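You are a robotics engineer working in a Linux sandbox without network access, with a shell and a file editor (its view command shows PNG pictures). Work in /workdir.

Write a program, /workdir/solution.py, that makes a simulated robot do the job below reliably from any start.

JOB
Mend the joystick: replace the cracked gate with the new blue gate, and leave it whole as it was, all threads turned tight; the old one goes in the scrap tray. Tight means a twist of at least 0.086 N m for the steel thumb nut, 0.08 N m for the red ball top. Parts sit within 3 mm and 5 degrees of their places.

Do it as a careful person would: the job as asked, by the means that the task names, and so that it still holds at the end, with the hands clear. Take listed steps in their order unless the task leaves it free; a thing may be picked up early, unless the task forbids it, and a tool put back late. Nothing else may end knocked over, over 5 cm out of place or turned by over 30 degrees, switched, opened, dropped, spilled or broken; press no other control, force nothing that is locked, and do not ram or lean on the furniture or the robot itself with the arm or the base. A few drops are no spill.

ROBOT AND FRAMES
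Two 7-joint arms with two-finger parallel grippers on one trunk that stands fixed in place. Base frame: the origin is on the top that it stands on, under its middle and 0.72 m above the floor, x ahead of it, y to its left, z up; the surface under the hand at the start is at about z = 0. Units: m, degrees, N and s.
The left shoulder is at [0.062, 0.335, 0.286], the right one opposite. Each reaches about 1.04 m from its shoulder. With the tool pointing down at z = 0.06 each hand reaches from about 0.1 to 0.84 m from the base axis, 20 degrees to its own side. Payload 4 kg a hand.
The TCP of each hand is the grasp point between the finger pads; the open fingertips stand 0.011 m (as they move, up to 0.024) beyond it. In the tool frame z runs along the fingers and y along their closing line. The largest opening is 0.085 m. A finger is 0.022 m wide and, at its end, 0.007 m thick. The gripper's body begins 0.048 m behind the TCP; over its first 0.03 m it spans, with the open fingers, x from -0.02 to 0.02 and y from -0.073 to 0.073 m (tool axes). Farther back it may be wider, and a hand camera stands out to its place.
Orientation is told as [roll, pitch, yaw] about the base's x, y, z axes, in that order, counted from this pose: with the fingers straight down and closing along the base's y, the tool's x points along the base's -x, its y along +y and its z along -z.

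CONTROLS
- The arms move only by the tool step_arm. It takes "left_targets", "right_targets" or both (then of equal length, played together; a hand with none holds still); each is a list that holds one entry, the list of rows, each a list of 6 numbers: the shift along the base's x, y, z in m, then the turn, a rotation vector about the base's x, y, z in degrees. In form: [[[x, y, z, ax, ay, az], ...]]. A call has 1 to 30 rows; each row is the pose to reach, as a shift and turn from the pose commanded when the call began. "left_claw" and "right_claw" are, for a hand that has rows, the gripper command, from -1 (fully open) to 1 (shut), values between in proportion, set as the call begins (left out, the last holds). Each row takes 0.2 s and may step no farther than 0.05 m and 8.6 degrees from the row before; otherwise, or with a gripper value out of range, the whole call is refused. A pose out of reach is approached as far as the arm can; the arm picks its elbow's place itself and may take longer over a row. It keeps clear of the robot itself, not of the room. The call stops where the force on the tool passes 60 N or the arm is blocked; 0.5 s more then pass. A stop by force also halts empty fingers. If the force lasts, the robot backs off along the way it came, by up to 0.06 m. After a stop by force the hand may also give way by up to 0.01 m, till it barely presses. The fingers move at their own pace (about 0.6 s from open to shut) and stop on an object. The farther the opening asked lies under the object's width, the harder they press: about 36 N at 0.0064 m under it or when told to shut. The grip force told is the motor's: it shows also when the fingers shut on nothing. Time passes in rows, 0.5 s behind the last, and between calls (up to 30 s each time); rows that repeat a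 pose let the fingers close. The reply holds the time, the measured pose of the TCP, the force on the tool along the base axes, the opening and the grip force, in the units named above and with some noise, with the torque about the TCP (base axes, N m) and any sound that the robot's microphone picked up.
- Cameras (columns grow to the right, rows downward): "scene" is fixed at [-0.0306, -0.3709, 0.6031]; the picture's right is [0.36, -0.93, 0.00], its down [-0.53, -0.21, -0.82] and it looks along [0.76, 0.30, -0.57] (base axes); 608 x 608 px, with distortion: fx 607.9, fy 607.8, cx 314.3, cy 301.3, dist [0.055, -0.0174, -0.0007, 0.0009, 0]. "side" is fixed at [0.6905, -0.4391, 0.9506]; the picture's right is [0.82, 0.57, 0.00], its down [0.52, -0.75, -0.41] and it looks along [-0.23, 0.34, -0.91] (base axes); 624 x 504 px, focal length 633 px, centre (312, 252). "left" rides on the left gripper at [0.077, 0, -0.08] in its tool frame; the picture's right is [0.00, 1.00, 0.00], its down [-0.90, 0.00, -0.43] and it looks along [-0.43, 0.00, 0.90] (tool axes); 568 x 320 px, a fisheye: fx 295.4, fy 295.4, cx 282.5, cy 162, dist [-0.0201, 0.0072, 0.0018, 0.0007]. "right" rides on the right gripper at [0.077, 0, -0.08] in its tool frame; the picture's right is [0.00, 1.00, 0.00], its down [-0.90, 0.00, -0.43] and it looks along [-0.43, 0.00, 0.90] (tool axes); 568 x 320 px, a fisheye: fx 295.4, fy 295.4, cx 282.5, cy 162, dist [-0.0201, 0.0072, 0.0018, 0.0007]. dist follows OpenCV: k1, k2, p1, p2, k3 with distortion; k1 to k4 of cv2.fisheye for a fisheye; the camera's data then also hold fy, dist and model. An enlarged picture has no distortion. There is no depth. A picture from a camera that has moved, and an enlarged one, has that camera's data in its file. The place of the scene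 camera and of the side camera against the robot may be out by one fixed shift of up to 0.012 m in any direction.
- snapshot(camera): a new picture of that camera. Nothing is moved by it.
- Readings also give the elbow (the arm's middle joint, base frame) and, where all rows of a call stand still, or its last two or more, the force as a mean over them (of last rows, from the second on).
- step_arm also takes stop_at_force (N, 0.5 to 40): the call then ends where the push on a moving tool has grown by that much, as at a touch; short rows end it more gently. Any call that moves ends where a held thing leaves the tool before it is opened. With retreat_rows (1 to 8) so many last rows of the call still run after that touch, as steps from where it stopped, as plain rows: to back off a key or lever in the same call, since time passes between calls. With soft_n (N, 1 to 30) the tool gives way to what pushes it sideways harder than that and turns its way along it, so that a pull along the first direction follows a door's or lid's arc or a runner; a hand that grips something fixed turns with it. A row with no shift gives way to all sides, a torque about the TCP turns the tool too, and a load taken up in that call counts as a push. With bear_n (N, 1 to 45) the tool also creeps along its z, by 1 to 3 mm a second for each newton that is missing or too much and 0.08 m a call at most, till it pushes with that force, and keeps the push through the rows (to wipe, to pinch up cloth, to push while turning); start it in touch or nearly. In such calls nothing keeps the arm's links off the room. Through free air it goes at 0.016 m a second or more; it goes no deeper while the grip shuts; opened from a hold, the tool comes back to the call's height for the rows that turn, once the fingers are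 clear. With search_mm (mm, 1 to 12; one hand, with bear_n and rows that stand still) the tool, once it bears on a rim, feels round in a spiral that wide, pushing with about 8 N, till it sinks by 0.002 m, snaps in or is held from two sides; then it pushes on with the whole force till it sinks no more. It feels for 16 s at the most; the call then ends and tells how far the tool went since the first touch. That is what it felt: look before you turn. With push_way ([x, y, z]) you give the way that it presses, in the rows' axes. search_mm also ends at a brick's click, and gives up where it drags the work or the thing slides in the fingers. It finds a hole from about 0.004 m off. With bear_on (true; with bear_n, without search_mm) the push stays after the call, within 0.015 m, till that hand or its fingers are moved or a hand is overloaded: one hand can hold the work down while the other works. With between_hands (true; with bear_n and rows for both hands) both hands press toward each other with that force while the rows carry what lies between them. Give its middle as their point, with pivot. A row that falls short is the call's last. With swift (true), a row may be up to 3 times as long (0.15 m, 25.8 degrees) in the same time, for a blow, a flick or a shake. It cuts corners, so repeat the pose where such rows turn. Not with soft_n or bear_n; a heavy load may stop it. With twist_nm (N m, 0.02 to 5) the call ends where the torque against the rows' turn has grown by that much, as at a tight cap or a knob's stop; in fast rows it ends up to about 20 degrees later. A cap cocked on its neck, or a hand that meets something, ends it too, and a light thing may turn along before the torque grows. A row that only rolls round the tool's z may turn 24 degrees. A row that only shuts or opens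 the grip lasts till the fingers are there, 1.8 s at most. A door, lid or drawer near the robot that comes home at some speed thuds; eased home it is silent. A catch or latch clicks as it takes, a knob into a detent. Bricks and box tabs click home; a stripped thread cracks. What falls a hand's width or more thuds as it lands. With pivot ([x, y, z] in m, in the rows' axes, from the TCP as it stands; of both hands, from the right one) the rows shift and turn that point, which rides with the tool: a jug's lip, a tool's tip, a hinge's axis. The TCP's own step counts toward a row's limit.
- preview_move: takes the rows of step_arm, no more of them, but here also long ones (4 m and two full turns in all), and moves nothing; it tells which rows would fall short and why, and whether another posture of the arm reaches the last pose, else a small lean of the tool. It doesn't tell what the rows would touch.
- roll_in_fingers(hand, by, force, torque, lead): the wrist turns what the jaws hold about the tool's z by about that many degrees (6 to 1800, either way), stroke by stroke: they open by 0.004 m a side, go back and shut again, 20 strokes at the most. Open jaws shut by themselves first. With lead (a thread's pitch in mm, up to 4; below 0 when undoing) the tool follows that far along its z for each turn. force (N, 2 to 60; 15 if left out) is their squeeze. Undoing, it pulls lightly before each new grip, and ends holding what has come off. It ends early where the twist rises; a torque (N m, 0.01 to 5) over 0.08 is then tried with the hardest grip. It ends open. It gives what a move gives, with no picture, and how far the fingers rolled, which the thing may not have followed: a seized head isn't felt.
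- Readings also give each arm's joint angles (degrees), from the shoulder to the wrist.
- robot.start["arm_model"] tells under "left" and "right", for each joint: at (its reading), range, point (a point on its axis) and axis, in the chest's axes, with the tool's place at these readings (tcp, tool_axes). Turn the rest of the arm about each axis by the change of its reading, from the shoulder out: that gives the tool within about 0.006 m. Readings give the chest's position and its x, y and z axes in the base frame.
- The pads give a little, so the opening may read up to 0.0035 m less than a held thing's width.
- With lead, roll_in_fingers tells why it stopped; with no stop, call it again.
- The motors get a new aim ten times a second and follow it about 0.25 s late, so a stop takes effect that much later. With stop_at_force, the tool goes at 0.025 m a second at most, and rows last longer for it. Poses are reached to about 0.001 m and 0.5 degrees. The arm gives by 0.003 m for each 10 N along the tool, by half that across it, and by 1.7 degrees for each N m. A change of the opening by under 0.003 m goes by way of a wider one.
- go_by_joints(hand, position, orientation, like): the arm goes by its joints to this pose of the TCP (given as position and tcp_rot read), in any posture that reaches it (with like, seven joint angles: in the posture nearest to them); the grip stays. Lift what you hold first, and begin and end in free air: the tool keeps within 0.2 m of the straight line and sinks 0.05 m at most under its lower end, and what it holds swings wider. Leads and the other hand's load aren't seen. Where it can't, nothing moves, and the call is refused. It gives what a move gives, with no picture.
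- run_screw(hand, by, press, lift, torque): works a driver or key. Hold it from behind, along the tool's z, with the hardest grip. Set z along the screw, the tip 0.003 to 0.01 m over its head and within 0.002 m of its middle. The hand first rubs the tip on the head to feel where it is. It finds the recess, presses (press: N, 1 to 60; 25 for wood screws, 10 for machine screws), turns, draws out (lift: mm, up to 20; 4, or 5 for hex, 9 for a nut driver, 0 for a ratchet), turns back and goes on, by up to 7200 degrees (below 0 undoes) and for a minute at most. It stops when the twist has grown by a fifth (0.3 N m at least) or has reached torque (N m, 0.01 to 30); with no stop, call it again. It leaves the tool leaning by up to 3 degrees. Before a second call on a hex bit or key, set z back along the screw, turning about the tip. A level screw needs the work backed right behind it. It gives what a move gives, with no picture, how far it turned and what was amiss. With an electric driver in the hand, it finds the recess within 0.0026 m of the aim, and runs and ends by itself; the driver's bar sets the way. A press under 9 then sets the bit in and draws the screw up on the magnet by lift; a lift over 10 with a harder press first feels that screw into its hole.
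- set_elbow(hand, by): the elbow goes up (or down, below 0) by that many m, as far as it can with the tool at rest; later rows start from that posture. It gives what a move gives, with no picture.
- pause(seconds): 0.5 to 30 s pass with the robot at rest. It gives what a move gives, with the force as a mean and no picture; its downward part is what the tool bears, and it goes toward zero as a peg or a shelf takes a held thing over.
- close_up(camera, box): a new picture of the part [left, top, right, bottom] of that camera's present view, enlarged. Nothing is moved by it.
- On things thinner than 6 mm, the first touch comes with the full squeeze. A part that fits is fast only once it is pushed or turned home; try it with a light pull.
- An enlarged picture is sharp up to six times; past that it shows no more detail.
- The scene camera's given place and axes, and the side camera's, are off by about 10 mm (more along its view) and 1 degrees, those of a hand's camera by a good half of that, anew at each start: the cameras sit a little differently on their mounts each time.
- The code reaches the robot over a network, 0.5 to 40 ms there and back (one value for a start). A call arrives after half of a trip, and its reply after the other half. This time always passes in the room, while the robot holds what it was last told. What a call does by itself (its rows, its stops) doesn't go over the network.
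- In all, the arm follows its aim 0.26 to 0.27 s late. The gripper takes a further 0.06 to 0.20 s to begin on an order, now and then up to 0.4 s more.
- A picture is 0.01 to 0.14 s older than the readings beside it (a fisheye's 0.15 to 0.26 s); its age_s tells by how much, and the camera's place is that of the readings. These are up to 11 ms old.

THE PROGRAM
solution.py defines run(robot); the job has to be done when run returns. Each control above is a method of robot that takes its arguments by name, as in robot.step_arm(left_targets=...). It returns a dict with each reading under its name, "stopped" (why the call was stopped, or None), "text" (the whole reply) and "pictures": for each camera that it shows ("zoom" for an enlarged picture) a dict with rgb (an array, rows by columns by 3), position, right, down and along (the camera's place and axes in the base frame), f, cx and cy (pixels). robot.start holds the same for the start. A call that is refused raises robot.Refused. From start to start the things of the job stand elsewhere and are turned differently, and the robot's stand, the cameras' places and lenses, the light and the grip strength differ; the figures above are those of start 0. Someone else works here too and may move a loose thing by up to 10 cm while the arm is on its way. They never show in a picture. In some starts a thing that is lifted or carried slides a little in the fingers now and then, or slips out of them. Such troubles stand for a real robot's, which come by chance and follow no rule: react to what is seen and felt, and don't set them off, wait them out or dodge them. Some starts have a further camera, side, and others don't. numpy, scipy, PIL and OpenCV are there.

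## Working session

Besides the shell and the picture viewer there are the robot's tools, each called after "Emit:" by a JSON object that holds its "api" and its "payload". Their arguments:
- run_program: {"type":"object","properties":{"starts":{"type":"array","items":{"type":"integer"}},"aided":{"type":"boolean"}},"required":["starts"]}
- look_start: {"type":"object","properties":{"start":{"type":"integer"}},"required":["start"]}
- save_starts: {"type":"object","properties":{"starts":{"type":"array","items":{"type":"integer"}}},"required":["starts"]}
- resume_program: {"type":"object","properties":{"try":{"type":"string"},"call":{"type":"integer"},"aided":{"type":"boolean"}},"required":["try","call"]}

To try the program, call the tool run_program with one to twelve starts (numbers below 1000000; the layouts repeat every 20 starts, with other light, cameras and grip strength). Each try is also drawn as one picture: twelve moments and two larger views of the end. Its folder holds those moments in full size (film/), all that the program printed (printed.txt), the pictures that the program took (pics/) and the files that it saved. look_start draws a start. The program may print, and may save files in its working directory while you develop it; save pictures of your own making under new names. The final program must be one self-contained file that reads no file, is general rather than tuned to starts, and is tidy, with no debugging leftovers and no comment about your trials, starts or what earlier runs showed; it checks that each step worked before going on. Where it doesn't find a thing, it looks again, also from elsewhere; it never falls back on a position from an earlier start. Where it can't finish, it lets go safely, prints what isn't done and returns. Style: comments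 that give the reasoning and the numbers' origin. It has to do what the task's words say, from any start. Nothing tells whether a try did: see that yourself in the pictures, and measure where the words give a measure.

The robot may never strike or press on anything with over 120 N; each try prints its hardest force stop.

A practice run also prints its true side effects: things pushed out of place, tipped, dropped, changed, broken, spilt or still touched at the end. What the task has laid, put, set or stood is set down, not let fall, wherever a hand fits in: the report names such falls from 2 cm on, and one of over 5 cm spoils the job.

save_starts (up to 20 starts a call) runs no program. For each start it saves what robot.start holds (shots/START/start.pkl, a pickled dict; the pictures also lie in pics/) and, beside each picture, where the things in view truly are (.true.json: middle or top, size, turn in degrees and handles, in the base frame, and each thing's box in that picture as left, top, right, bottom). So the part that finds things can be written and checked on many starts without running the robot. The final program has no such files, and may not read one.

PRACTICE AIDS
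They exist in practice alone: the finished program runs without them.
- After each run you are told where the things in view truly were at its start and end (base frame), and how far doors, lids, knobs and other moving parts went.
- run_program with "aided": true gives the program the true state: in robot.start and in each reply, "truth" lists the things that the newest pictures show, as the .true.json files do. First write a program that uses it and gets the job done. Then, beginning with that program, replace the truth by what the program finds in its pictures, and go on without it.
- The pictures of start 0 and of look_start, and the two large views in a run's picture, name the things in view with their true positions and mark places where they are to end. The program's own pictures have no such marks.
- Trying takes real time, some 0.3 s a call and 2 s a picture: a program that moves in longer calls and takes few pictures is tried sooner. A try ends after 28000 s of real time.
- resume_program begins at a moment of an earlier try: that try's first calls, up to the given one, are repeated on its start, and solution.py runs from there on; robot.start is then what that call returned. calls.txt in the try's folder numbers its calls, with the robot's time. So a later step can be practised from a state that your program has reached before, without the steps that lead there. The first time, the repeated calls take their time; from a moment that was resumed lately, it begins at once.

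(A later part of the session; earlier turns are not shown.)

```bash
cd /workdir && ls -la . dev && cat dev/head.py dev/dbg.py dev/arm.py
```

```text
.:
total 68
drwxr-xr-x  7 agent agent  4096 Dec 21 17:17 .
drwxr-xr-x 22 root  root   4096 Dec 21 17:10 ..
drwxr-xr-x  2 agent agent  4096 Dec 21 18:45 dev
-rw-r--r--  1 agent agent   639 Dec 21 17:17 mont.py
drwxr-xr-x  2 agent agent  4096 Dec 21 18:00 pics
drwxr-xr-x 26 agent agent  4096 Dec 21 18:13 runs
drwxr-xr-x 22 agent agent  4096 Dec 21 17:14 shots
-rw-r--r--  1 agent agent 30152 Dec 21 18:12 solution.py
drwxr-xr-x  3 agent agent  4096 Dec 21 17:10 start0
-rw-r--r--  1 agent agent  1007 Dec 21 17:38 truth.py

dev:
total 96
drwxr-xr-x 2 agent agent  4096 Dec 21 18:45 .
drwxr-xr-x 7 agent agent  4096 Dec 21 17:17 ..
-rw-r--r-- 1 agent agent  5882 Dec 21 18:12 arm.py
-rw-r--r-- 1 agent agent  1688 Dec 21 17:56 dbg.py
-rw-r--r-- 1 agent agent   987 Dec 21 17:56 e1.py
-rw-r--r-- 1 agent agent 12029 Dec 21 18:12 e2.py
-rw-r--r-- 1 agent agent   848 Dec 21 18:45 head.py
-rw-r--r-- 1 agent agent   395 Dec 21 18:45 off.py
-rw-r--r-- 1 agent agent  9754 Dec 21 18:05 see.py
-rw-r--r-- 1 agent agent  4466 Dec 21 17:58 t1.py
-rw-r--r-- 1 agent agent  1074 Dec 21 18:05 t2.py
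-rw-r--r-- 1 agent agent  1636 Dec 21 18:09 t3.py
-rw-r--r-- 1 agent agent   881 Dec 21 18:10 t4.py
-rw-r--r-- 1 agent agent  1798 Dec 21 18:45 t5.py
-rw-r--r-- 1 agent agent  5582 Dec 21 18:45 things.py
-rw-r--r-- 1 agent agent  1510 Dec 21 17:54 v0.py
-rw-r--r-- 1 agent agent  3717 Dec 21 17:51 x0.py
import cv2
import numpy as np
from scipy.ndimage import gaussian_filter, gaussian_filter1d, maximum_filter
from scipy.optimize import least_squares
from scipy.spatial.transform import Rotation as Rot

FULL_OPENING = 0.0853
SHOULDER = np.array([0.06, -0.33, 0.286])

BOARD_Z = 0.007
BUTTON_Z, BUTTON_RADIUS = 0.056, 0.013
BUTTONS = np.array([[x / 1000, y / 1000, BUTTON_Z] for x, y in
                    [(88, 26), (127, 35), (166, 35), (88, -14), (127, -5), (166, -5)]])
BUTTON_COLOURS = [(0.9, 0.1, 0.1), (0.9, 0.7, 0.1), (0.1, 0.6, 0.2)] + [(1, 1, 1)] * 3
STUDS = np.array([[0, -0.04], [0, 0.04]])
BALL_CENTRE_Z, BALL_RADIUS = 0.0975, 0.0175
NUT_TOP_Z, BORE_RADIUS = 0.065, 0.0027


def wrap(angle, period=360.0):
    return (angle + period / 2) % period - period / 2


def unit(vector):
    return vector / max(np.linalg.norm(vector), 1e-12)


import pickle as _pickle, time as _time
_log=open('log.txt','w'); _n=[0]
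def log(*a): _log.write(' '.join(map(str,a))+'\n'); _log.flush()
def _extra(r):
    return ' | '.join(l for l in r['text'].split('\n') if not l.startswith(('t:','left_','right_','chest','right joints allow','left joints allow'))).replace('(right hand): the force on the tool changed by as much as was asked','FORCE').replace("; the commanded pose now lies on the row's line, as far along as the tool got",'')
_truth={}
def trace(a,rows,width,options):
    r=a.reply; h=a.side
    o={k:v for k,v in options.items() if 'claw' not in k} if isinstance(options,dict) else options
    m='' if rows is None else f"{len(rows)}x{np.round(rows[-1,:3]*1000,1).tolist()}{'/%.0f'%np.linalg.norm(rows[-1,3:]) if rows[-1,3:].any() else ''}"
    log(f"  t={r['t']:.1f} {m} {'' if width is None else 'w%.1f'%(width*1000)} {o or ''} -> {np.round(a.position*1000,1).tolist()} {r[h+'_tcp_rot']} F={r.get(h+'_mean force',r[h+'_force'])} Tz={r[h+'_ft_torque'][2]} o={r[h+'_opening']*1000:.1f} g={r[h+'_finger_force']} j7={a.wrist_angle}",_extra(r))
    seen={}
    for t in r.get('truth',[]):
        if 'centre' not in t or 'shirt' in t['name']: continue
        k=t['name']; seen[k]=seen.get(k,0)+1; k+=str(seen[k]); v=(t['centre'],t.get('yaw'),t.get('tilt'))
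        if _truth.get(k)!=v: log('        true',k,*v); _truth[k]=v
def keep(name,pic,arm,reply=None):
    _n[0]+=1; n='p%03d_%s'%(_n[0],name)
    p=dict(pic); cv2.imwrite(n+'.png',p.pop('rgb')[...,::-1])
    p.update(tcp=arm.position,rot=arm.read('tcp_rot'),truth=(reply or arm.reply).get('truth'),opening=arm.opening)
    _pickle.dump(p,open(n+'.pkl','wb')); log('  pic',n)
# --------------------------------------------------------------------------- the arm

def attitude(yaw, lean=0.0):
    """Turn from the fingers-down pose; a positive lean raises the camera's side of the hand."""
    return Rot.from_euler("yz", [lean, yaw], degrees=True)


def tool_axes(rot):
    return rot.as_matrix() @ np.diag([-1.0, 1.0, -1.0])


def tip_length(width):
    """How far the fingertips stand beyond the TCP: 11 mm when open, 24 mm when shut.

    In between they swing on links of 57.5 mm that start 37 mm out of line."""
    return 0.011 + np.sqrt(0.0575 ** 2 - (0.037 - (FULL_OPENING - width) / 2) ** 2) - 0.044


class Arm:
    """Absolute moves for one arm. Rows count from the commanded pose, so that is tracked here.

    The yaw is kept unwrapped, because joint 7 has ends and the short way round may be barred."""

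    def __init__(self, robot, side):
        self.robot, self.side = robot, side
        self.reply = robot.start
        self.yaw, self.lean = self.read("tcp_rot")[2], 0.0
        self.adopt_measured()

    def read(self, name):
        return np.array(self.reply[f"{self.side}_{name}"], float)

    @property
    def position(self):
        return self.read("position")

    @property
    def rot(self):
        return Rot.from_euler("xyz", self.read("tcp_rot"), degrees=True)

    @property
    def opening(self):
        return float(self.read("opening"))

    @property
    def wrist_angle(self):
        return self.read("joint angles")[6]

    @property
    def force(self):
        return self.read("mean force" if f"{self.side}_mean force" in self.reply else "force")

    def adopt_measured(self):
        self.aim, self.aim_rot = self.position, self.rot
        self.yaw += wrap(self.read("tcp_rot")[2] - self.yaw)

    def play(self, rows, width=None, **options):
        """One step_arm call; True if it ran to its last row."""
        rows = np.array(rows, float)
        if width is not None:
            options[f"{self.side}_claw"] = float(np.clip(1 - 2 * width / FULL_OPENING, -1, 1))
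        self.reply = self.robot.step_arm(**{f"{self.side}_targets": [rows.tolist()]}, **options)
        trace(self, rows, width, options)  #DEV
        whole = not self.reply["stopped"] and "out of reach" not in self.reply["text"]
        shift, turn = rows[-1, :3], rows[-1, 3:]
        if whole:
            self.aim = self.aim + shift
            self.aim_rot = Rot.from_rotvec(turn, degrees=True) * self.aim_rot
        elif "on the row's line" in self.reply["text"] and not turn.any():
            self.aim = self.aim + unit(shift) * (unit(shift) @ (self.position - self.aim))
        else:
            self.adopt_measured()
        if "search_mm" in options:
            self.adopt_measured()
        elif "bear_n" in options:
            self.aim[2] = self.position[2]
        return whole

    def move(self, to, yaw=None, lean=None, width=None, step=0.04, rest=0, **options):
        """Straight to a pose. Without yaw and lean the hand keeps its attitude."""
        to = np.array(to, float)
        turning = yaw is not None or lean is not None
        begin, end = np.array([self.yaw, self.lean]), np.array([self.yaw, self.lean])
        end[:] = self.yaw if yaw is None else yaw, self.lean if lean is None else lean
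        # 7.5 degrees a row leaves room under the limit of 8.6 for righting a small tilt.
        count = int(max(1, np.ceil(np.linalg.norm(to - self.aim) / step),
                        np.ceil(np.abs(end - begin).sum() / 7.5)))
        origin, offset = self.aim, attitude(*begin).inv() * self.aim_rot
        count = max(count, int(np.ceil(np.degrees(offset.magnitude()) / 1.0)) if turning else 1)
        shares = np.arange(1, count + 1) / count
        for part in np.array_split(shares, np.ceil(count / 22)):
            rows = []
            for s in part:
                rot = attitude(*(begin + s * (end - begin))) * offset ** (1 - s)
                turn = (rot * self.aim_rot.inv()).as_rotvec(degrees=True) if turning else np.zeros(3)
                rows.append([*(origin + s * (to - origin) - self.aim), *turn])
            self.yaw, self.lean = begin + part[-1] * (end - begin)
            if not self.play(rows + rows[-1:] * rest, width, **options):
                if turning:
                    self.lean = self.read("tcp_rot")[1]
                return False
        return True

    def roll(self, degrees, **options):
        """Turn about the fingers' axis, clockwise from above if positive; returns the angle made."""
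        count = int(np.ceil(abs(degrees) / options.pop("pace", 23.0)))
        axis, before = tool_axes(self.aim_rot)[:, 2], self.wrist_angle
        yaw = self.yaw
        self.yaw -= degrees
        if not self.play([[0, 0, 0, *(axis * degrees * (i + 1) / count)] for i in range(count)],
                         **options):
            # Joint 7 tells roughly how far the hand got, the tool's yaw then exactly.
            rough = yaw + self.wrist_angle - before
            self.yaw = rough + wrap(self.read("tcp_rot")[2] - rough)
        return yaw - self.yaw

    def fingers(self, width):
        self.play([np.zeros(6)], width)

    def wait(self, seconds=0.5):
        self.reply = self.robot.pause(seconds=seconds)

    def by_joints(self, position, yaw, lean):
        """To a pose in the elbow-up posture, with joint 7 where the unwrapped yaw puts it."""
        bearing = np.degrees(np.arctan2(*(position[:2] - SHOULDER[:2])[::-1]))
        self.reply = self.robot.go_by_joints(
            hand=self.side, position=[float(v) for v in position],
            orientation=attitude(yaw, lean).as_euler("xyz", degrees=True).tolist(),
            like=[bearing, 35.0, 0.0, 65.0, 0.0, 80.0, float(np.clip(180 + yaw - bearing, -170, 170))])
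        trace(self, None, None, "joints")  #DEV
        self.yaw, self.lean = yaw, lean
        self.adopt_measured()
```

```bash
cd /workdir && cat dev/see.py dev/things.py
```

```text
# --------------------------------------------------------------------------- pictures

class View:
    """One picture of the hand's camera, with the geometry that relates it to the room."""

    def __init__(self, picture, mount):
        self.picture = picture
        self.rgb = picture["rgb"].astype(np.float32)
        self.focal = np.array([picture["f"], picture.get("fy", picture["f"])])
        self.middle = np.array([picture["cx"], picture["cy"]])
        self.fisheye = picture["dist"] if picture.get("model") == "fisheye" else None
        u, _, vt = np.linalg.svd(np.column_stack([picture[k] for k in ("right", "down", "along")]))
        self.given_axes = u @ vt
        self.remount(mount)

    def remount(self, mount):
        """Correct the given camera pose by a shift and a turn, both in the camera's own axes."""
        self.eye = self.picture["position"] + self.given_axes @ mount[:3]
        self.axes = self.given_axes @ Rot.from_rotvec(mount[3:]).as_matrix()

    def project(self, points):
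        q = (np.asarray(points) - self.eye) @ self.axes
        if self.fisheye is None:
            return q[..., :2] / q[..., 2:] * self.focal + self.middle
        radius = np.hypot(q[..., 0], q[..., 1]) + 1e-12
        angle = np.arctan2(radius, q[..., 2])
        bent = angle * np.polyval([*self.fisheye[::-1], 1], angle ** 2)
        return q[..., :2] * (bent / radius)[..., None] * self.focal + self.middle

    def sample(self, points):
        """The colours seen at a grid of points; black outside the picture."""
        pixels = self.project(points).astype(np.float32)
        return cv2.remap(self.rgb, pixels[..., 0], pixels[..., 1], cv2.INTER_LINEAR)

    def pixels_per_metre(self, point):
        return self.focal[0] / np.linalg.norm(point - self.eye)

    def ball_outline(self, centre, radius):
        """The circle on a sphere along which the lines of sight graze it."""
        sight = centre - self.eye
        share = radius / np.linalg.norm(sight)
        across = unit(np.cross(self.axes[:, 1], sight))
        ring = np.outer(RING[:, 0], across) + np.outer(RING[:, 1], np.cross(across, unit(sight)))
        return centre - sight * share ** 2 + radius * np.sqrt(1 - share ** 2) * ring


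RING = np.array([[np.cos(a), np.sin(a), 0] for a in np.linspace(0, 2 * np.pi, 48, endpoint=False)])


def place(pose, points):
    """Points given in the frame of a level pose (x, y, yaw), in the base frame."""
    return attitude(pose[2]).apply(points) + [pose[0], pose[1], 0]


def grid(centre, half, z, cell):
    """Points on a level plane: x grows with the column, y with the row."""
    xs, ys = (c + np.arange(-h, h + cell / 2, cell) for c, h in zip(centre, half))
    return np.stack([*np.meshgrid(xs, ys), np.full((len(ys), len(xs)), z)], axis=-1)


def edge_offsets(image, curve, reach):
    """For each point of a closed curve: its outward normal, how far along it the edge lies, and
    how steep that is. A plain image must fall outwards; a colour image may change any way."""
    tangents = np.roll(curve, -1, axis=0) - np.roll(curve, 1, axis=0)
    normals = tangents[:, ::-1] * [1, -1] / np.linalg.norm(tangents, axis=1, keepdims=True)
    normals *= np.sign(np.sum((curve - curve.mean(axis=0)) * normals))
    steps = np.arange(-reach - 3, reach + 3.01, 0.25)
    probes = (curve[:, None] + normals[:, None] * steps[:, None]).astype(np.float32)
    profiles = cv2.remap(image, probes[..., 0], probes[..., 1], cv2.INTER_LINEAR,
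                         borderMode=cv2.BORDER_REPLICATE)
    slopes = gaussian_filter1d(profiles, 3, order=1, axis=1)[:, 11:-11] * 4
    slopes = -slopes if slopes.ndim == 2 else np.linalg.norm(slopes, axis=2)
    rows, best = np.arange(len(curve)), slopes[:, 1:-1].argmax(axis=1) + 1
    before, peak, after = (slopes[rows, best + i] for i in (-1, 0, 1))
    vertex = np.clip((before - after) / np.minimum(before - 2 * peak + after, -1e-9), -2, 2) / 8
    inside = ((curve > 2) & (curve < np.array(image.shape[1::-1]) - 3)).all(axis=1)
    return normals, steps[11:-11][best] + vertex, peak * inside


def fit_outline(draw, guess, spread, reaches, close=0.6):
    """Fit parameters so that the curves which draw() returns, as (image, pixels), lie on edges.

    Spread is how far each parameter is expected to be off, reaches are the search widths in
    pixels, round by round. Returns the parameters and the share of points that agree."""
    guess, spread = np.array(guess, float), np.array(spread, float)
    x = guess.copy()
    for reach in reaches:
        curves = draw(x)
        found = [edge_offsets(image, curve, reach) for image, curve in curves]
        normals, offsets, steep = (np.concatenate(column) for column in zip(*found))
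        pixels = np.concatenate([curve for _, curve in curves])
        moved = [np.concatenate([curve for _, curve in draw(x + nudge / 100)])
                 for nudge in np.diag(spread)]
        slope = np.column_stack([((m - pixels) * normals).sum(axis=1) * 100 for m in moved])
        seen = steep > max(1.0, 0.15 * np.percentile(steep, 75))  # grain alone gives about 1
        weights = seen.astype(float)
        for _ in range(8):
            weighted = slope.T * weights
            step = np.linalg.solve(weighted @ slope + 0.25 * np.eye(len(x)),
                                   weighted @ offsets + 0.25 * (guess - x) / spread)
            misses = np.abs(offsets - slope @ step)
            scale = max(0.15, 1.5 * np.median(misses[seen])) if seen.any() else 1.0
            weights = seen / (1 + (misses / scale) ** 2)
        x += step * spread
    return x, float(np.mean(seen & (misses < close)))


def find_disc(view, image, outline, reaches):
    """The pixel at the middle of a round mark near this outline, or None if it isn't clear."""
    curve = view.project(outline)
    middle = view.project(outline.mean(axis=0))
    x, share = fit_outline(lambda x: [(image, middle + x[:2] + (curve - middle) * x[2])],
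                           [0, 0, 1], [5, 5, 0.2], reaches)
    return middle + x[:2] if share > 0.8 and abs(x[2] - 1) < 0.2 else None


def redness(rgb):
    return rgb[..., 0] - rgb[..., 1:].max(axis=-1)


def blueness(rgb):
    return rgb[..., 2] - rgb[..., 0]


def best_match(image, stamp, turns):
    """Where and how turned a stamp fits a level image best: score, column, row, turn."""
    size = len(stamp)
    padded = cv2.copyMakeBorder(image, *[size // 2] * 4, cv2.BORDER_REPLICATE)
    best = (-1.0, 0, 0, 0.0)
    for turn in turns:
        spin = cv2.getRotationMatrix2D((size // 2, size // 2), -turn, 1)
        scores = cv2.matchTemplate(padded, cv2.warpAffine(stamp, spin, (size, size)),
                                   cv2.TM_CCOEFF_NORMED)
        _, score, _, (column, row) = cv2.minMaxLoc(scores)
        best = max(best, (score, column, row, float(turn)))
    return best


# --------------------------------------------------------------------------- the case

def spot_case(view, around, half):
    """A rough pose of the case from the pattern of its six buttons, or None."""
    cell, middle = 0.002, BUTTONS.mean(axis=0) * [1, 1, 0]
    marks = grid(middle, (0.064, 0.064), BUTTON_Z, cell)
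    stamp = np.zeros(marks.shape, np.float32)
    for button, colour in zip(BUTTONS, BUTTON_COLOURS):
        stamp[np.linalg.norm(marks - button, axis=-1) < BUTTON_RADIUS] = colour
    points = grid(around, half, BUTTON_Z, cell)
    # Only what stands out of its surroundings is kept, so that the pale board doesn't count.
    image = cv2.morphologyEx(view.sample(points), cv2.MORPH_TOPHAT, np.ones((19, 19), np.uint8))
    score, column, row, turn = best_match(image, stamp, range(-180, 180, 4))
    if score < 0.5:
        return None
    return np.array([*(points[row, column] - attitude(turn).apply(middle))[:2], turn])


def see_buttons(view, pose, reach):
    """Pairs of a button's place on the case and the pixel where it is seen."""
    bright, pairs = view.rgb.max(axis=2), []
    for button in BUTTONS:
        outline = place(pose, button + BUTTON_RADIUS * RING)
        wide = reach * view.pixels_per_metre(outline[0])
        pixel = find_disc(view, bright, outline, [max(wide, 2), max(wide / 2, 2), 1.5])
        if pixel is not None:
            pairs.append((button, pixel))
    return pairs


def see_stack(view, pose):
    """The same for the ball and the nuts' bores, which tie the buttons to the shaft."""
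    ball = np.array([0, 0, BALL_CENTRE_Z])
    marks = [(ball, redness(view.rgb), view.ball_outline(place(pose, ball), BALL_RADIUS), 4)]
    for stud in STUDS:
        bore = np.array([*stud, NUT_TOP_Z])
        marks.append((bore, -view.rgb.max(axis=2), place(pose, bore + BORE_RADIUS * RING), 2))
    pairs = [(point, find_disc(view, image, outline, [reach, 1.5]))
             for point, image, outline, reach in marks]
    return [(point, pixel) for point, pixel in pairs if pixel is not None]


def adjust(sightings, pose, mount, free_mount):
    """Bundle adjustment of the case's pose, and of the camera's mount if that is free, over
    (view, pairs). Returns pose, mount and the typical miss in pixels."""
    def misses(x):
        errors = []
        for view, pairs in sightings:
            view.remount(x[3:] if free_mount else mount)
            points, pixels = map(np.array, zip(*pairs))
            errors.append((view.project(place(x[:3], points)) - pixels).ravel())
        return np.concatenate(errors)

    guess = np.concatenate([pose, mount if free_mount else []])
    scale = np.array([0.001, 0.001, 0.5] + [0.001] * 3 + [0.005] * 3)[:len(guess)]
    x = least_squares(misses, guess, loss="soft_l1", f_scale=0.2, x_scale=scale).x
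    return x[:3], x[3:] if free_mount else mount, float(np.percentile(np.abs(misses(x)), 80))
# --------------------------------------------------------------------------- loose things

def circle(radius, y=0.0):
    return RING[:, :2] * radius + [0, y]


def oblong(width, length):
    """Points round a rectangle, anticlockwise like those of a circle."""
    corners = np.array([[-1, -1], [1, -1], [1, 1], [-1, 1]]) * [width / 2, length / 2]
    return np.concatenate([np.linspace(a, b, 26)[1:-1]
                           for a, b in zip(corners, np.roll(corners, -1, axis=0))])


def outward(outline):
    tangents = np.roll(outline, -1, axis=0) - np.roll(outline, 1, axis=0)
    return tangents[:, ::-1] * [1, -1] / np.linalg.norm(tangents, axis=1, keepdims=True)


class Thing:
    """Something that the camera can find. Its origin is the middle of its underside.

    Each edge is (outline, low, high, side): a wall between two heights, facing out (1) or into
    a hole (-1). A thing with a tint must show that colour."""

    def __init__(self, name, size, edges, tint=None, rests_at=BOARD_Z, round_=False):
        self.name, self.size, self.edges, self.tint = name, np.array(size), edges, tint
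        self.rests_at, self.round = rests_at, round_
        self.at, self.yaw = None, 0.0

    @property
    def pose(self):
        return np.array([*self.at[:2], self.yaw])

    def curves(self, view, at, rot):
        """Where its edges show: of a wall that faces the camera the foot, else the top."""
        if self.name == "ball":
            centre = at + rot.apply([0, 0, self.size[2] - BALL_RADIUS])
            return [view.project(view.ball_outline(centre, BALL_RADIUS))]
        eye, curves = rot.inv().apply(view.eye - at)[:2], []
        for outline, low, high, side in self.edges:
            facing = side * np.sum((eye - outline) * outward(outline), axis=1) > 0
            points = np.column_stack([outline, np.where(facing, low, high)])
            curves.append(view.project(at + rot.apply(points)))
        return curves

    def fit(self, view, posed, guess, spread, reach):
        """Fit its edges; posed(x) gives its place and turn for the parameters x."""
        image = view.rgb if self.tint is None else self.tint(view.rgb)
        sides = [1 if self.tint is None else edge[3] for edge in self.edges]
        images = [image * side for side in sides]
        scale = view.pixels_per_metre(posed(guess)[0])
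        reaches = [max(reach * scale * share, 1.5) for share in (1, 0.6, 0.3, 0.1)]
        return fit_outline(lambda x: list(zip(images, self.curves(view, *posed(x)))),
                           guess, spread, reaches, close=max(0.7, 0.0004 * scale))

    def has_its_colour(self, view, at, yaw):
        if self.tint is None:
            return True
        inside = oblong(*self.size[:2] * 0.6)
        points = place([*at[:2], yaw], np.column_stack([inside, 0 * inside[:, 0]]))
        rgb = view.sample(points[None] + [0, 0, at[2] + self.size[2] / 2])[0]
        return np.percentile(self.tint(rgb) / (rgb.max(axis=1) + 1), 70) > 0.25

    def candidates(self, view, around, half, z, count):
        """Level poses where the directions of the picture's edges best match its outlines."""
        cell = float(np.clip(self.size[1] / 60, 0.001, 0.004))
        height = self.size[2] - BALL_RADIUS if self.name == "ball" else self.edges[0][2]
        points = grid(around, half, z + height, cell)
        image = view.sample(points)
        image = image if self.tint is None else self.tint(image)[..., None]
        gy, gx = np.gradient(gaussian_filter(image, (0.8, 0.8, 0)), axis=(0, 1))
        # Doubled angles ignore which side is brighter; weak edges count less, strong ones alike.
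        field = ((gx + 1j * gy) ** 2).sum(axis=2) / ((gx ** 2 + gy ** 2).sum(axis=2) + 5.0 ** 2)
        outlines = [edge[0] for edge in self.edges if edge[2] == self.edges[0][2]]
        marks = np.concatenate(outlines) @ [1, 1j] / cell
        normals = np.concatenate([outward(outline) for outline in outlines]) @ [1, 1j]
        radius = int(np.abs(marks).max()) + 2
        turns, scores = [0] if self.round else np.arange(-90, 90, 2.0), []
        for turn in turns:
            spin = np.exp(1j * np.radians(turn))
            stamp = np.zeros((2 * radius + 1,) * 2, complex)
            spots = np.round(marks * spin) + radius * (1 + 1j)
            np.add.at(stamp, (spots.imag.astype(int), spots.real.astype(int)), (normals * spin) ** 2)
            scores.append(sum(cv2.filter2D(part(field).astype(np.float32), -1, part(stamp),
                                           borderType=cv2.BORDER_CONSTANT)
                              for part in (np.real, np.imag)) / len(marks))
        best, turn_at = np.max(scores, axis=0), np.argmax(scores, axis=0)
        peaks = np.argwhere((best == maximum_filter(best, 9)) & (best > 0.2))
        peaks = sorted(map(tuple, peaks), key=lambda peak: -best[peak])[:count]
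        return [np.array([*points[peak][:2], turns[turn_at[peak]]]) for peak in peaks]

    def fit_lying(self, view, pose, z, reach):
        """The level pose near this one that fits the picture, and the share of edges that agree."""
        def posed(x):
            return np.array([x[0], x[1], z]), attitude(x[2])

        pose, share = self.fit(view, posed, pose, [reach, reach, 0.1 if self.round else 3], reach)
        return pose, share * self.has_its_colour(view, posed(pose)[0], pose[2])


def plate_edges(width, length, height):
    return [(oblong(width, length), 0, height, 1), (circle(0.0105), 0, height, -1)]


def yellowness(rgb):
    return rgb[..., 1] - rgb[..., 2] - np.abs(rgb[..., 0] - rgb[..., 1])
```

```bash
cd /workdir && cat dev/e2.py; cat dev/off.py; cat dev/t5.py
```

```text
class Part:
    def __init__(s,name,width,height,seat,hold,pitch=0,entry=0):
        s.name,s.width,s.height,s.seat,s.hold,s.pitch,s.entry=name,width,height,np.array(seat),hold,pitch,entry
        s.at=None; s.yaw=0
class Job:
    def __init__(s,robot):
        s.robot=robot; s.arm=Arm(robot,'right'); s.mount=np.zeros(6)
    def look(s,tag='v',box=None):
        s.arm.wait()
        r=s.robot.snapshot(camera='right') if box is None else s.robot.close_up(camera='right',box=box)
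        p=r['pictures']['right' if box is None else 'zoom']; s.truth=r['truth']
        keep(tag,dict(p,mount=s.mount,case=getattr(s,'case',None),held=getattr(s,'held',None)),s.arm,r)
        return View(p,s.mount)
    def T(s,name): return [t for t in s.truth if t['name']==name]
    def cam(s,c,yaw,lean): return np.array(c)-tool_axes(attitude(yaw,lean))@[0.077,0,-0.08],yaw,lean
    def calibrate(s):
        a=s.arm
        a.by_joints(*s.cam([0.60,-0.12,0.48],-90,20)); V=[s.look('o')]; s.truth0=s.truth
        pose=spot_case(V[0],(0.62,-0.17),(0.3,0.22))
        for c,yaw,lean in [((0.06,0.06,0.35),-90,0),((0.05,0.0,0.24),-250,20),((0.07,-0.04,0.23),-270,0),((0.17,0,0.27),-180,0),((0.04,0.11,0.22),-90,-15),((0.0,0.077,0.24),-90,0)]:
            a.move(*s.cam(place(pose,c),pose[2]+yaw,lean)); V.append(s.look('s'))
        S=[]
        for v in V:
            p=spot_case(v,place(pose,[0.127,0.01,0])[:2],(0.09,0.09)); S.append((v,see_buttons(v,p,0.005) if p is not None else []))
        pose,mount,m=adjust([x for x in S if x[1]],pose,np.zeros(6),True)
        for v in V: v.remount(mount)
        S=[(v,see_buttons(v,pose,0.001)+see_stack(v,pose)) for v in V]
        s.case,s.mount,m=adjust(S,pose,mount,True); log('CAL',s.case,s.mount,m,[len(x[1]) for x in S])
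    def over(s,xy,yaw,lean=0,z=0.155,width=None):
        a=s.arm
        if a.aim[2]<0.135: a.move([*a.aim[:2],0.14])
        return a.move([*xy[:2],z],yaw,lean,width)
    def refit(s,tag='c'):
        v=s.look(tag); pr=see_buttons(v,s.case,0.004)
        if len(pr)<5:
            p=spot_case(v,s.case[:2],(0.25,0.2)); pr=see_buttons(v,p,0.005); s.case=p
        p,_,m=adjust([(v,pr)],s.case,s.mount,False); log('CASE',np.round(p*[1000,1000,1],2),len(pr),round(m,2)); s.case=p
    def settle(s,goal,offset,within=0.00035,yaw=None,lean=None):
        a=s.arm
        for i in range(14):
            rot=a.aim_rot if yaw is None else attitude(yaw,lean)
            turn=yaw is not None and (i==0 or abs(wrap(a.read('tcp_rot')[2]-yaw))>0.4)
            a.move(goal-(rot if turn else a.rot).apply(offset)+[0,0,0.002*(i%2)],*((yaw,lean) if turn else ()),rest=2)
            miss=(a.position+a.rot.apply(offset)-goal)[:2]
            if np.linalg.norm(miss)<within and (yaw is None or abs(wrap(a.read('tcp_rot')[2]-yaw))<=0.4): break
            a.aim[:2]+=(a.position-a.aim)[:2]/(i+3)
        log('SETTLED',i,np.round(miss*1000,2))
    def grip(s,p,yaw):
        a=s.arm; tcp=p.at+[0,0,p.hold+tip_length(p.width)]
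        a.move(tcp+[0,0,p.height+0.006],yaw,0,width=p.width+0.010)
        a.move(tcp,step=0.005,stop_at_force=4)
        a.fingers(0)
        off=a.rot.inv().apply(p.at-a.position); off[1]=0; s.held=(p.name,off,0.0)
        log('GRIP',p.name,a.opening,np.round(off*1000,1))
        if abs(a.opening-p.width+0.001)>0.003: raise RuntimeError('grip '+p.name)
    def lift(s,dz):
        return s.arm.move(s.arm.aim+[0,0,dz],step=0.005,stop_at_force=6)
    def yaw_ends(s):
        a=s.arm; return a.yaw-167-a.wrist_angle,a.yaw+167-a.wrist_angle
    def at_stack(s,p,tag):
        s.over(place(s.case,[0,0,0]),s.case[2]-90,width=None if tag[0]=='h' else p.width+0.01); s.refit(tag)
    def unscrew(s,p):
        a=s.arm; log('== unscrew',p.name); s.at_stack(p,'c'); p.at=place(s.case,p.seat)
        a.move([*p.at[:2],0.155]); a.roll(a.yaw-s.yaw_ends()[0])
        s.grip(p,a.yaw)
        for k in range(12):
            made=a.roll(a.yaw-s.yaw_ends()[1]); p.at[2]-=made/360*p.pitch
            if a.move(a.aim+[0,0,0.004],step=0.001,stop_at_force=5) and s.lift(0.02): break
            a.move(p.at+[0,0,p.hold+tip_length(p.width)],width=p.width+0.009,rest=2)
            a.roll(a.yaw-s.yaw_ends()[0]); a.fingers(0)
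        log('STROKES',k+1)
    def put(s,p,xy,z,yaw,room=0.010):
        a=s.arm; _,off,tilt=s.held; tcp=np.r_[xy[:2],z]-attitude(yaw,tilt).apply(off)
        s.over(tcp,yaw,tilt,z=0.14); s.look('hp_'+p.name,ZB)
        a.move(tcp+[0,0,0.035 if p.name=='old' else 0.008]); a.move(tcp-[0,0,0.006],step=0.002,stop_at_force=3)
        p.at=a.position+a.rot.apply(off); p.yaw=a.yaw+90; log('PUT',p.name,np.round(p.at*1000,1)); p.at[2]=z
        a.fingers(p.width+room); s.held=None
        a.move(a.aim+[0,0,0.07]); s.look('d_'+p.name)
    def pick(s,p,tn):
        a=s.arm; log('== pick',p.name); s.over(p.at,p.yaw-90,z=0.14,width=p.width+0.03)
        a.move([*p.at[:2],0.10]); s.look('l_'+p.name); s.look('lz_'+p.name,[164,40,404,280])
        t=min(s.T(tn),key=lambda t:np.linalg.norm(t['centre'][:2]-p.at[:2])); d=t['centre'][:2]-p.at[:2]; log('TRUE-MEM',d*1000)
        p.at[:2]+=d-np.clip(d,-0.0003,0.0003)
        s.grip(p,p.yaw-90); s.look('hg_'+p.name,ZB); s.lift(0.02)
    def creep(s,n,force=3,**k):
        s.arm.play([np.zeros(6)]*n,bear_n=force,push_way=[0,0,-1],**k)
        z=(s.arm.position+s.arm.rot.apply(s.held[1]))[2]; log('CREEP bottom',round(z*1000,1)); return z
    def seat(s,p,err=(0,0)):
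        a=s.arm; log('== seat',p.name); _,off,tilt=s.held; yaw=s.case[2]-90
        s.over(place(s.case,[0,0,0.125])-attitude(yaw,tilt).apply(off),yaw,tilt); s.refit('h_'+p.name); s.look('hz_'+p.name,ZB)
        goal=place(s.case,p.seat+[*err,0]); yaw=s.case[2]-90
        if p.width>0.05:
            a.move(np.r_[goal[:2],0.10]-attitude(yaw,tilt).apply(off),yaw,tilt)
            a.move(np.r_[goal[:2],0.070]-attitude(yaw,tilt).apply(off),step=0.005,stop_at_force=4)
            s.settle(np.r_[goal[:2],0.068],off,yaw=yaw,lean=tilt)
        else:
            a.move(np.r_[goal[:2],0.11]-attitude(yaw,tilt).apply(off),yaw,tilt)
            s.settle(np.r_[goal[:2],p.entry+0.004],off)
        s.look('he_'+p.name,ZB)
        want=p.seat[2]+6.5*p.pitch
        z=s.creep(int((p.entry+0.004-want)/0.016/0.2)+5)
        if z>want+0.0015:
            z=s.creep(10,6)
        if z>want+0.0015:
            z=s.creep(3,8,search_mm=3)
        s.look('hs_'+p.name,ZB)
    def leave(s,p):
        a=s.arm; a.fingers(p.width+0.009); s.held=None; a.move([*a.aim[:2],0.14]); s.look('e_'+p.name)
    def torque(s):
        t=[]
        for i in range(4): s.arm.wait(); t.append(s.arm.read('ft_torque')[2])
        log('TORQUE',t,np.mean(t))
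    def screw(s,p,mode):
        a=s.arm; log('== screw',p.name,mode); xy=a.aim[:2].copy()
        if mode=='rif':
            for i in range(5):
                a.reply=s.robot.roll_in_fingers(hand='right',by=1800,lead=p.pitch*1000,torque=0.13); a.adopt_measured(); trace(a,None,None,'RIF')
                if 'twist' in a.reply['text'] or 'torque ' in _extra(a.reply): break
            a.yaw=a.read('tcp_rot')[2]; a.yaw=a.yaw-360*round((a.yaw-(a.wrist_angle-165))/360)
            return
        total=0
        for k in range(11):
            want=a.yaw-s.yaw_ends()[0]
            o=dict(bear_n=3) if k<2 else {}
            if total>1500: o['pace']=8
            made=a.roll(want,twist_nm=0.07,**o); total+=made; log('MADE',round(made),round(total))
            if a.reply['stopped']: s.torque(); break
            z=a.aim[2]-(0 if k<2 else p.pitch*made/360)
            a.move([*place(s.case,p.seat)[:2],z],width=p.width+0.009,rest=2); a.roll(a.yaw-s.yaw_ends()[1]); a.fingers(0)
        z=a.aim[2]
        a.move([*place(s.case,p.seat)[:2],z],width=p.width+0.009,rest=2); a.roll(a.yaw-s.yaw_ends()[1]); a.fingers(0); s.torque()
        if mode=='steps':
            for i in range(14):
                a.roll(6,pace=3); s.torque()
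        else:
            for tw in (0.12,0.12,0.2):
                made=a.roll(60,pace=2,twist_nm=tw); log('MADE',made); s.torque(); a.fingers(p.width+0.009); a.fingers(0)
    def fetch_gate(s,p):
        a=s.arm; log('== fetch'); g=[t for t in s.truth0 if t['name']=='blue gate'][0]
        a.move([*a.aim[:2],0.2]); a.move(*s.cam([g['centre'][0]-0.06,g['centre'][1]-0.04,0.22],-130,35),width=0.0853); s.look('b'); g=s.T('blue gate')[0]
        c=np.array(g['centre']); az=g['yaw']+52; c[:2]-=0.003*np.array([np.cos(np.radians(az)),np.sin(np.radians(az))])
        def tcp(w,z): return np.r_[c[:2],z]-tool_axes(attitude(az-180,lean))@[-0.011,0,tip_length(w)]
        for lean in range(30,60):
            if np.linalg.norm(tcp(0.085,0.02)-tool_axes(attitude(az-180,lean))[:,2]*0.3095-SHOULDER)<0.726: break
        log('LEAN',lean)
        a.move(tcp(0.085,0.08),az-180,lean); s.look('b2'); log(a.read('joint angles'))
        a.move(tcp(0.085,0.035)); a.move(tcp(0.085,0.0205),step=0.003,stop_at_force=4); log(a.read('joint angles'))
        for w,z in ((0.078,0.0205),(0.072,0.02),(0.067,0.0195),(0.062,0.019),(0.058,0.018)):
            a.move(tcp(w,z),width=w,rest=1)
        a.move(tcp(0.054,0.0175)); a.fingers(0)
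        v=s.look('hg_new',[124,0,444,320])
        rot=a.rot; pos=a.position
        def body(x): return rot*attitude(0,-x[3])*attitude(90+x[4]),pos+rot.apply(x[:3])
        g=s.T('blue gate')[0]; x0=np.r_[rot.inv().apply(np.r_[g['centre'][:2],0.015]-pos),lean,0]
        s.lift(0.03); v=s.look('hl_new',[124,0,444,320]); rot=a.rot; pos=a.position
        im=blueness(v.rgb)
        def draw(x):
            R,t=body(x); out=[(-im,v.project(R.apply(RING*0.0105+[0,0,0.01])+t))]
            e=np.linspace(-1,1,21)[:-1]; one=np.ones(20)
            rect=np.r_[np.c_[e,-one],np.c_[one,e],np.c_[-e,one],np.c_[-one,-e]]*[0.027,0.05]
            return [(im,v.project(R.apply(np.c_[rect,np.full(80,0.01)])+t))]
        x,sh=fit_outline(draw,x0,[0.003,0.001,0.003,5,2],[12,6,3,2],close=1.0); log('INHAND',np.round(x0*[1e3,1e3,1e3,1,1],2),np.round(x*[1e3,1e3,1e3,1,1],2),sh)
        s.held=('new',x[:3],x[3])
        a.move(a.aim+[-0.02,-0.02,0.09])
ZB=[164,80,404,320]
def run(robot):
    L=Arm(robot,'left'); L.move([*L.aim[:2],0.40]); L.move([0.36,0.30,0.42])
    j=Job(robot); j.calibrate(); a=j.arm
    variant=int(round(j.T('red ball top')[0]['centre'][0]*1000))%2; log('VARIANT',variant)
    g=[t for t in j.truth0 if t['name']=='blue gate'][0]; B=[*place([*g['centre'][:2],g['yaw']],[-0.215,-0.06,0])[:2],g['yaw']]
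    ball=Part('ball',0.035,0.032,[0,0,0.083],0.0047,0.001,0.092); sleeve=Part('sleeve',0.0145,0.028,[0,0,0.053],0.0105,0,0.092)
    nuts=[Part('nut%d'%i,0.02,0.012,[*STUDS[i],0.053],0.0026,0.0008,0.064) for i in (0,1)]
    cover=Part('cover',0.058,0.006,[0,0,0.047],0.001,0,0.064); old=Part('old',0.054,0.01,[0,0,0.037],0.0018,0,0.064); new=Part('new',0.054,0.01,[0,0,0.037],0.0018,0,0.064)
    def spot(x,y): return place(B,[x,y,0])
    j.unscrew(ball); j.put(ball,spot(-0.14,-0.115),0.007,B[2]-90)
    def take(p):
        log('== take',p.name); j.at_stack(p,'c'); p.at=place(j.case,p.seat); j.grip(p,j.case[2]-90); j.look('hg_'+p.name,ZB)
        if not j.lift(0.10-p.seat[2]): raise RuntimeError('lift')
    take(sleeve); j.put(sleeve,spot(-0.08,-0.11),0.007,B[2]-90)
    for i,n in enumerate(nuts): j.unscrew(n); j.put(n,spot(-0.02+0.055*i,-0.105),0.007,B[2]-90)
    take(cover); j.put(cover,spot(-0.24,-0.092),0.007,B[2]-90)
    take(old); t=[t for t in j.truth0 if t['name']=='scrap tray'][0]; j.put(old,t['centre'],0.011,t['yaw']-90,0.008)
    a.move(*j.cam([0.55,-0.14,0.40],-90,20)); j.look('o2')
    j.fetch_gate(new); j.seat(new); j.leave(new)
    j.pick(cover,'clear gate cover'); j.seat(cover); j.leave(cover)
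    for i,n in enumerate(nuts):
        j.pick(n,'steel thumb nut'); j.seat(n,(0.001*i*variant,0)); j.screw(n,[['twist','rif'],['twist','steps']][variant][i]); j.leave(n)
    j.pick(sleeve,'white dust sleeve'); j.seat(sleeve); j.leave(sleeve)
    j.pick(ball,'red ball top'); j.seat(ball); j.screw(ball,['steps','twist'][variant]); j.leave(ball)
    a.move(*j.cam([0.55,-0.14,0.40],-90,20)); j.look('o3')
import pickle,glob,sys,time
for _f in ('head','arm','see','things'): exec(open(f'/workdir/dev/{_f}.py').read())
def load(f):
    f=f[:-4] if f.endswith(('.png','.pkl')) else f
    p=pickle.load(open(f+'.pkl','rb')); p['rgb']=cv2.imread(f+'.png')[...,::-1].copy(); p['name']=f; return p
def TT(p,n): return [t for t in p['truth'] if t['name']==n]
np.set_printoptions(suppress=True,linewidth=200)
exec(open('dev/off.py').read())
import re
TH={'joystick repair board':Thing('board',(0.6,0.3,0.007),[(oblong(0.6,0.3),0,0.007,1)],rests_at=0),
'scrap tray':Thing('tray',(0.1,0.14,0.025),[(oblong(0.1,0.14),0,0.025,1)],redness),
'blue gate':Thing('new',(0.054,0.1,0.01),plate_edges(0.054,0.1,0.01),blueness,0.015),
'cracked gate':Thing('old',(0.054,0.1,0.01),plate_edges(0.054,0.1,0.01),yellowness,0.011),
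'clear gate cover':Thing('cover',(0.058,0.106,0.006),plate_edges(0.058,0.106,0.006)),
'red ball top':Thing('ball',(0.035,0.035,0.032),[(circle(0.0175),0,0,1)],redness,round_=True),
'steel thumb nut':Thing('nut',(0.02,0.02,0.012),[(circle(0.0097),0.012,0.012,1),(circle(0.0027),0.012,0.012,-1)],round_=True),
'white dust sleeve':Thing('sleeve',(0.032,0.032,0.028),[(circle(0.0078),0.028,0.028,1),(circle(0.0052),0.028,0.028,-1),(circle(0.016),0.002,0.002,1)],round_=True)}
def mount_of(st):
    return load(sorted(glob.glob(f'{st}/p*_c.pkl'))[0])['mount']
if __name__=='__main__':
  for name in sys.argv[1].split(','):
    tn=[k for k in TH if TH[k].name==name][0]; t=TH[tn]
    for f in sys.argv[2:]:
        p=load(f); v=View(p,mount_of(f.rsplit('/',1)[0])); T=TT(p,tn)
        if not T: continue
        t0=time.time(); c=min(T,key=lambda q:np.linalg.norm(q['centre'][:2]-p['tcp'][:2]))
        res=[t.fit_lying(v,q,t.rests_at,0.004) for q in t.candidates(v,c['centre'][:2],(0.4,0.28) if name=='board' else (0.2,0.2),t.rests_at,5)]
        out=''
        for pose,sh in res:
            c=min(T,key=lambda q:np.linalg.norm(q['centre'][:2]-pose[:2])); d=(pose[:2]-c['centre'][:2])*1000
            out+=(f" [{d[0]:.1f} {d[1]:.1f} {0 if t.round else wrap(pose[2]-c['yaw'],180):.1f} s{sh:.2f}]" if np.linalg.norm(d)<6 else f' x{sh:.2f}')
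        print(name,f[9:-4],out,'%.1fs'%(time.time()-t0))
```

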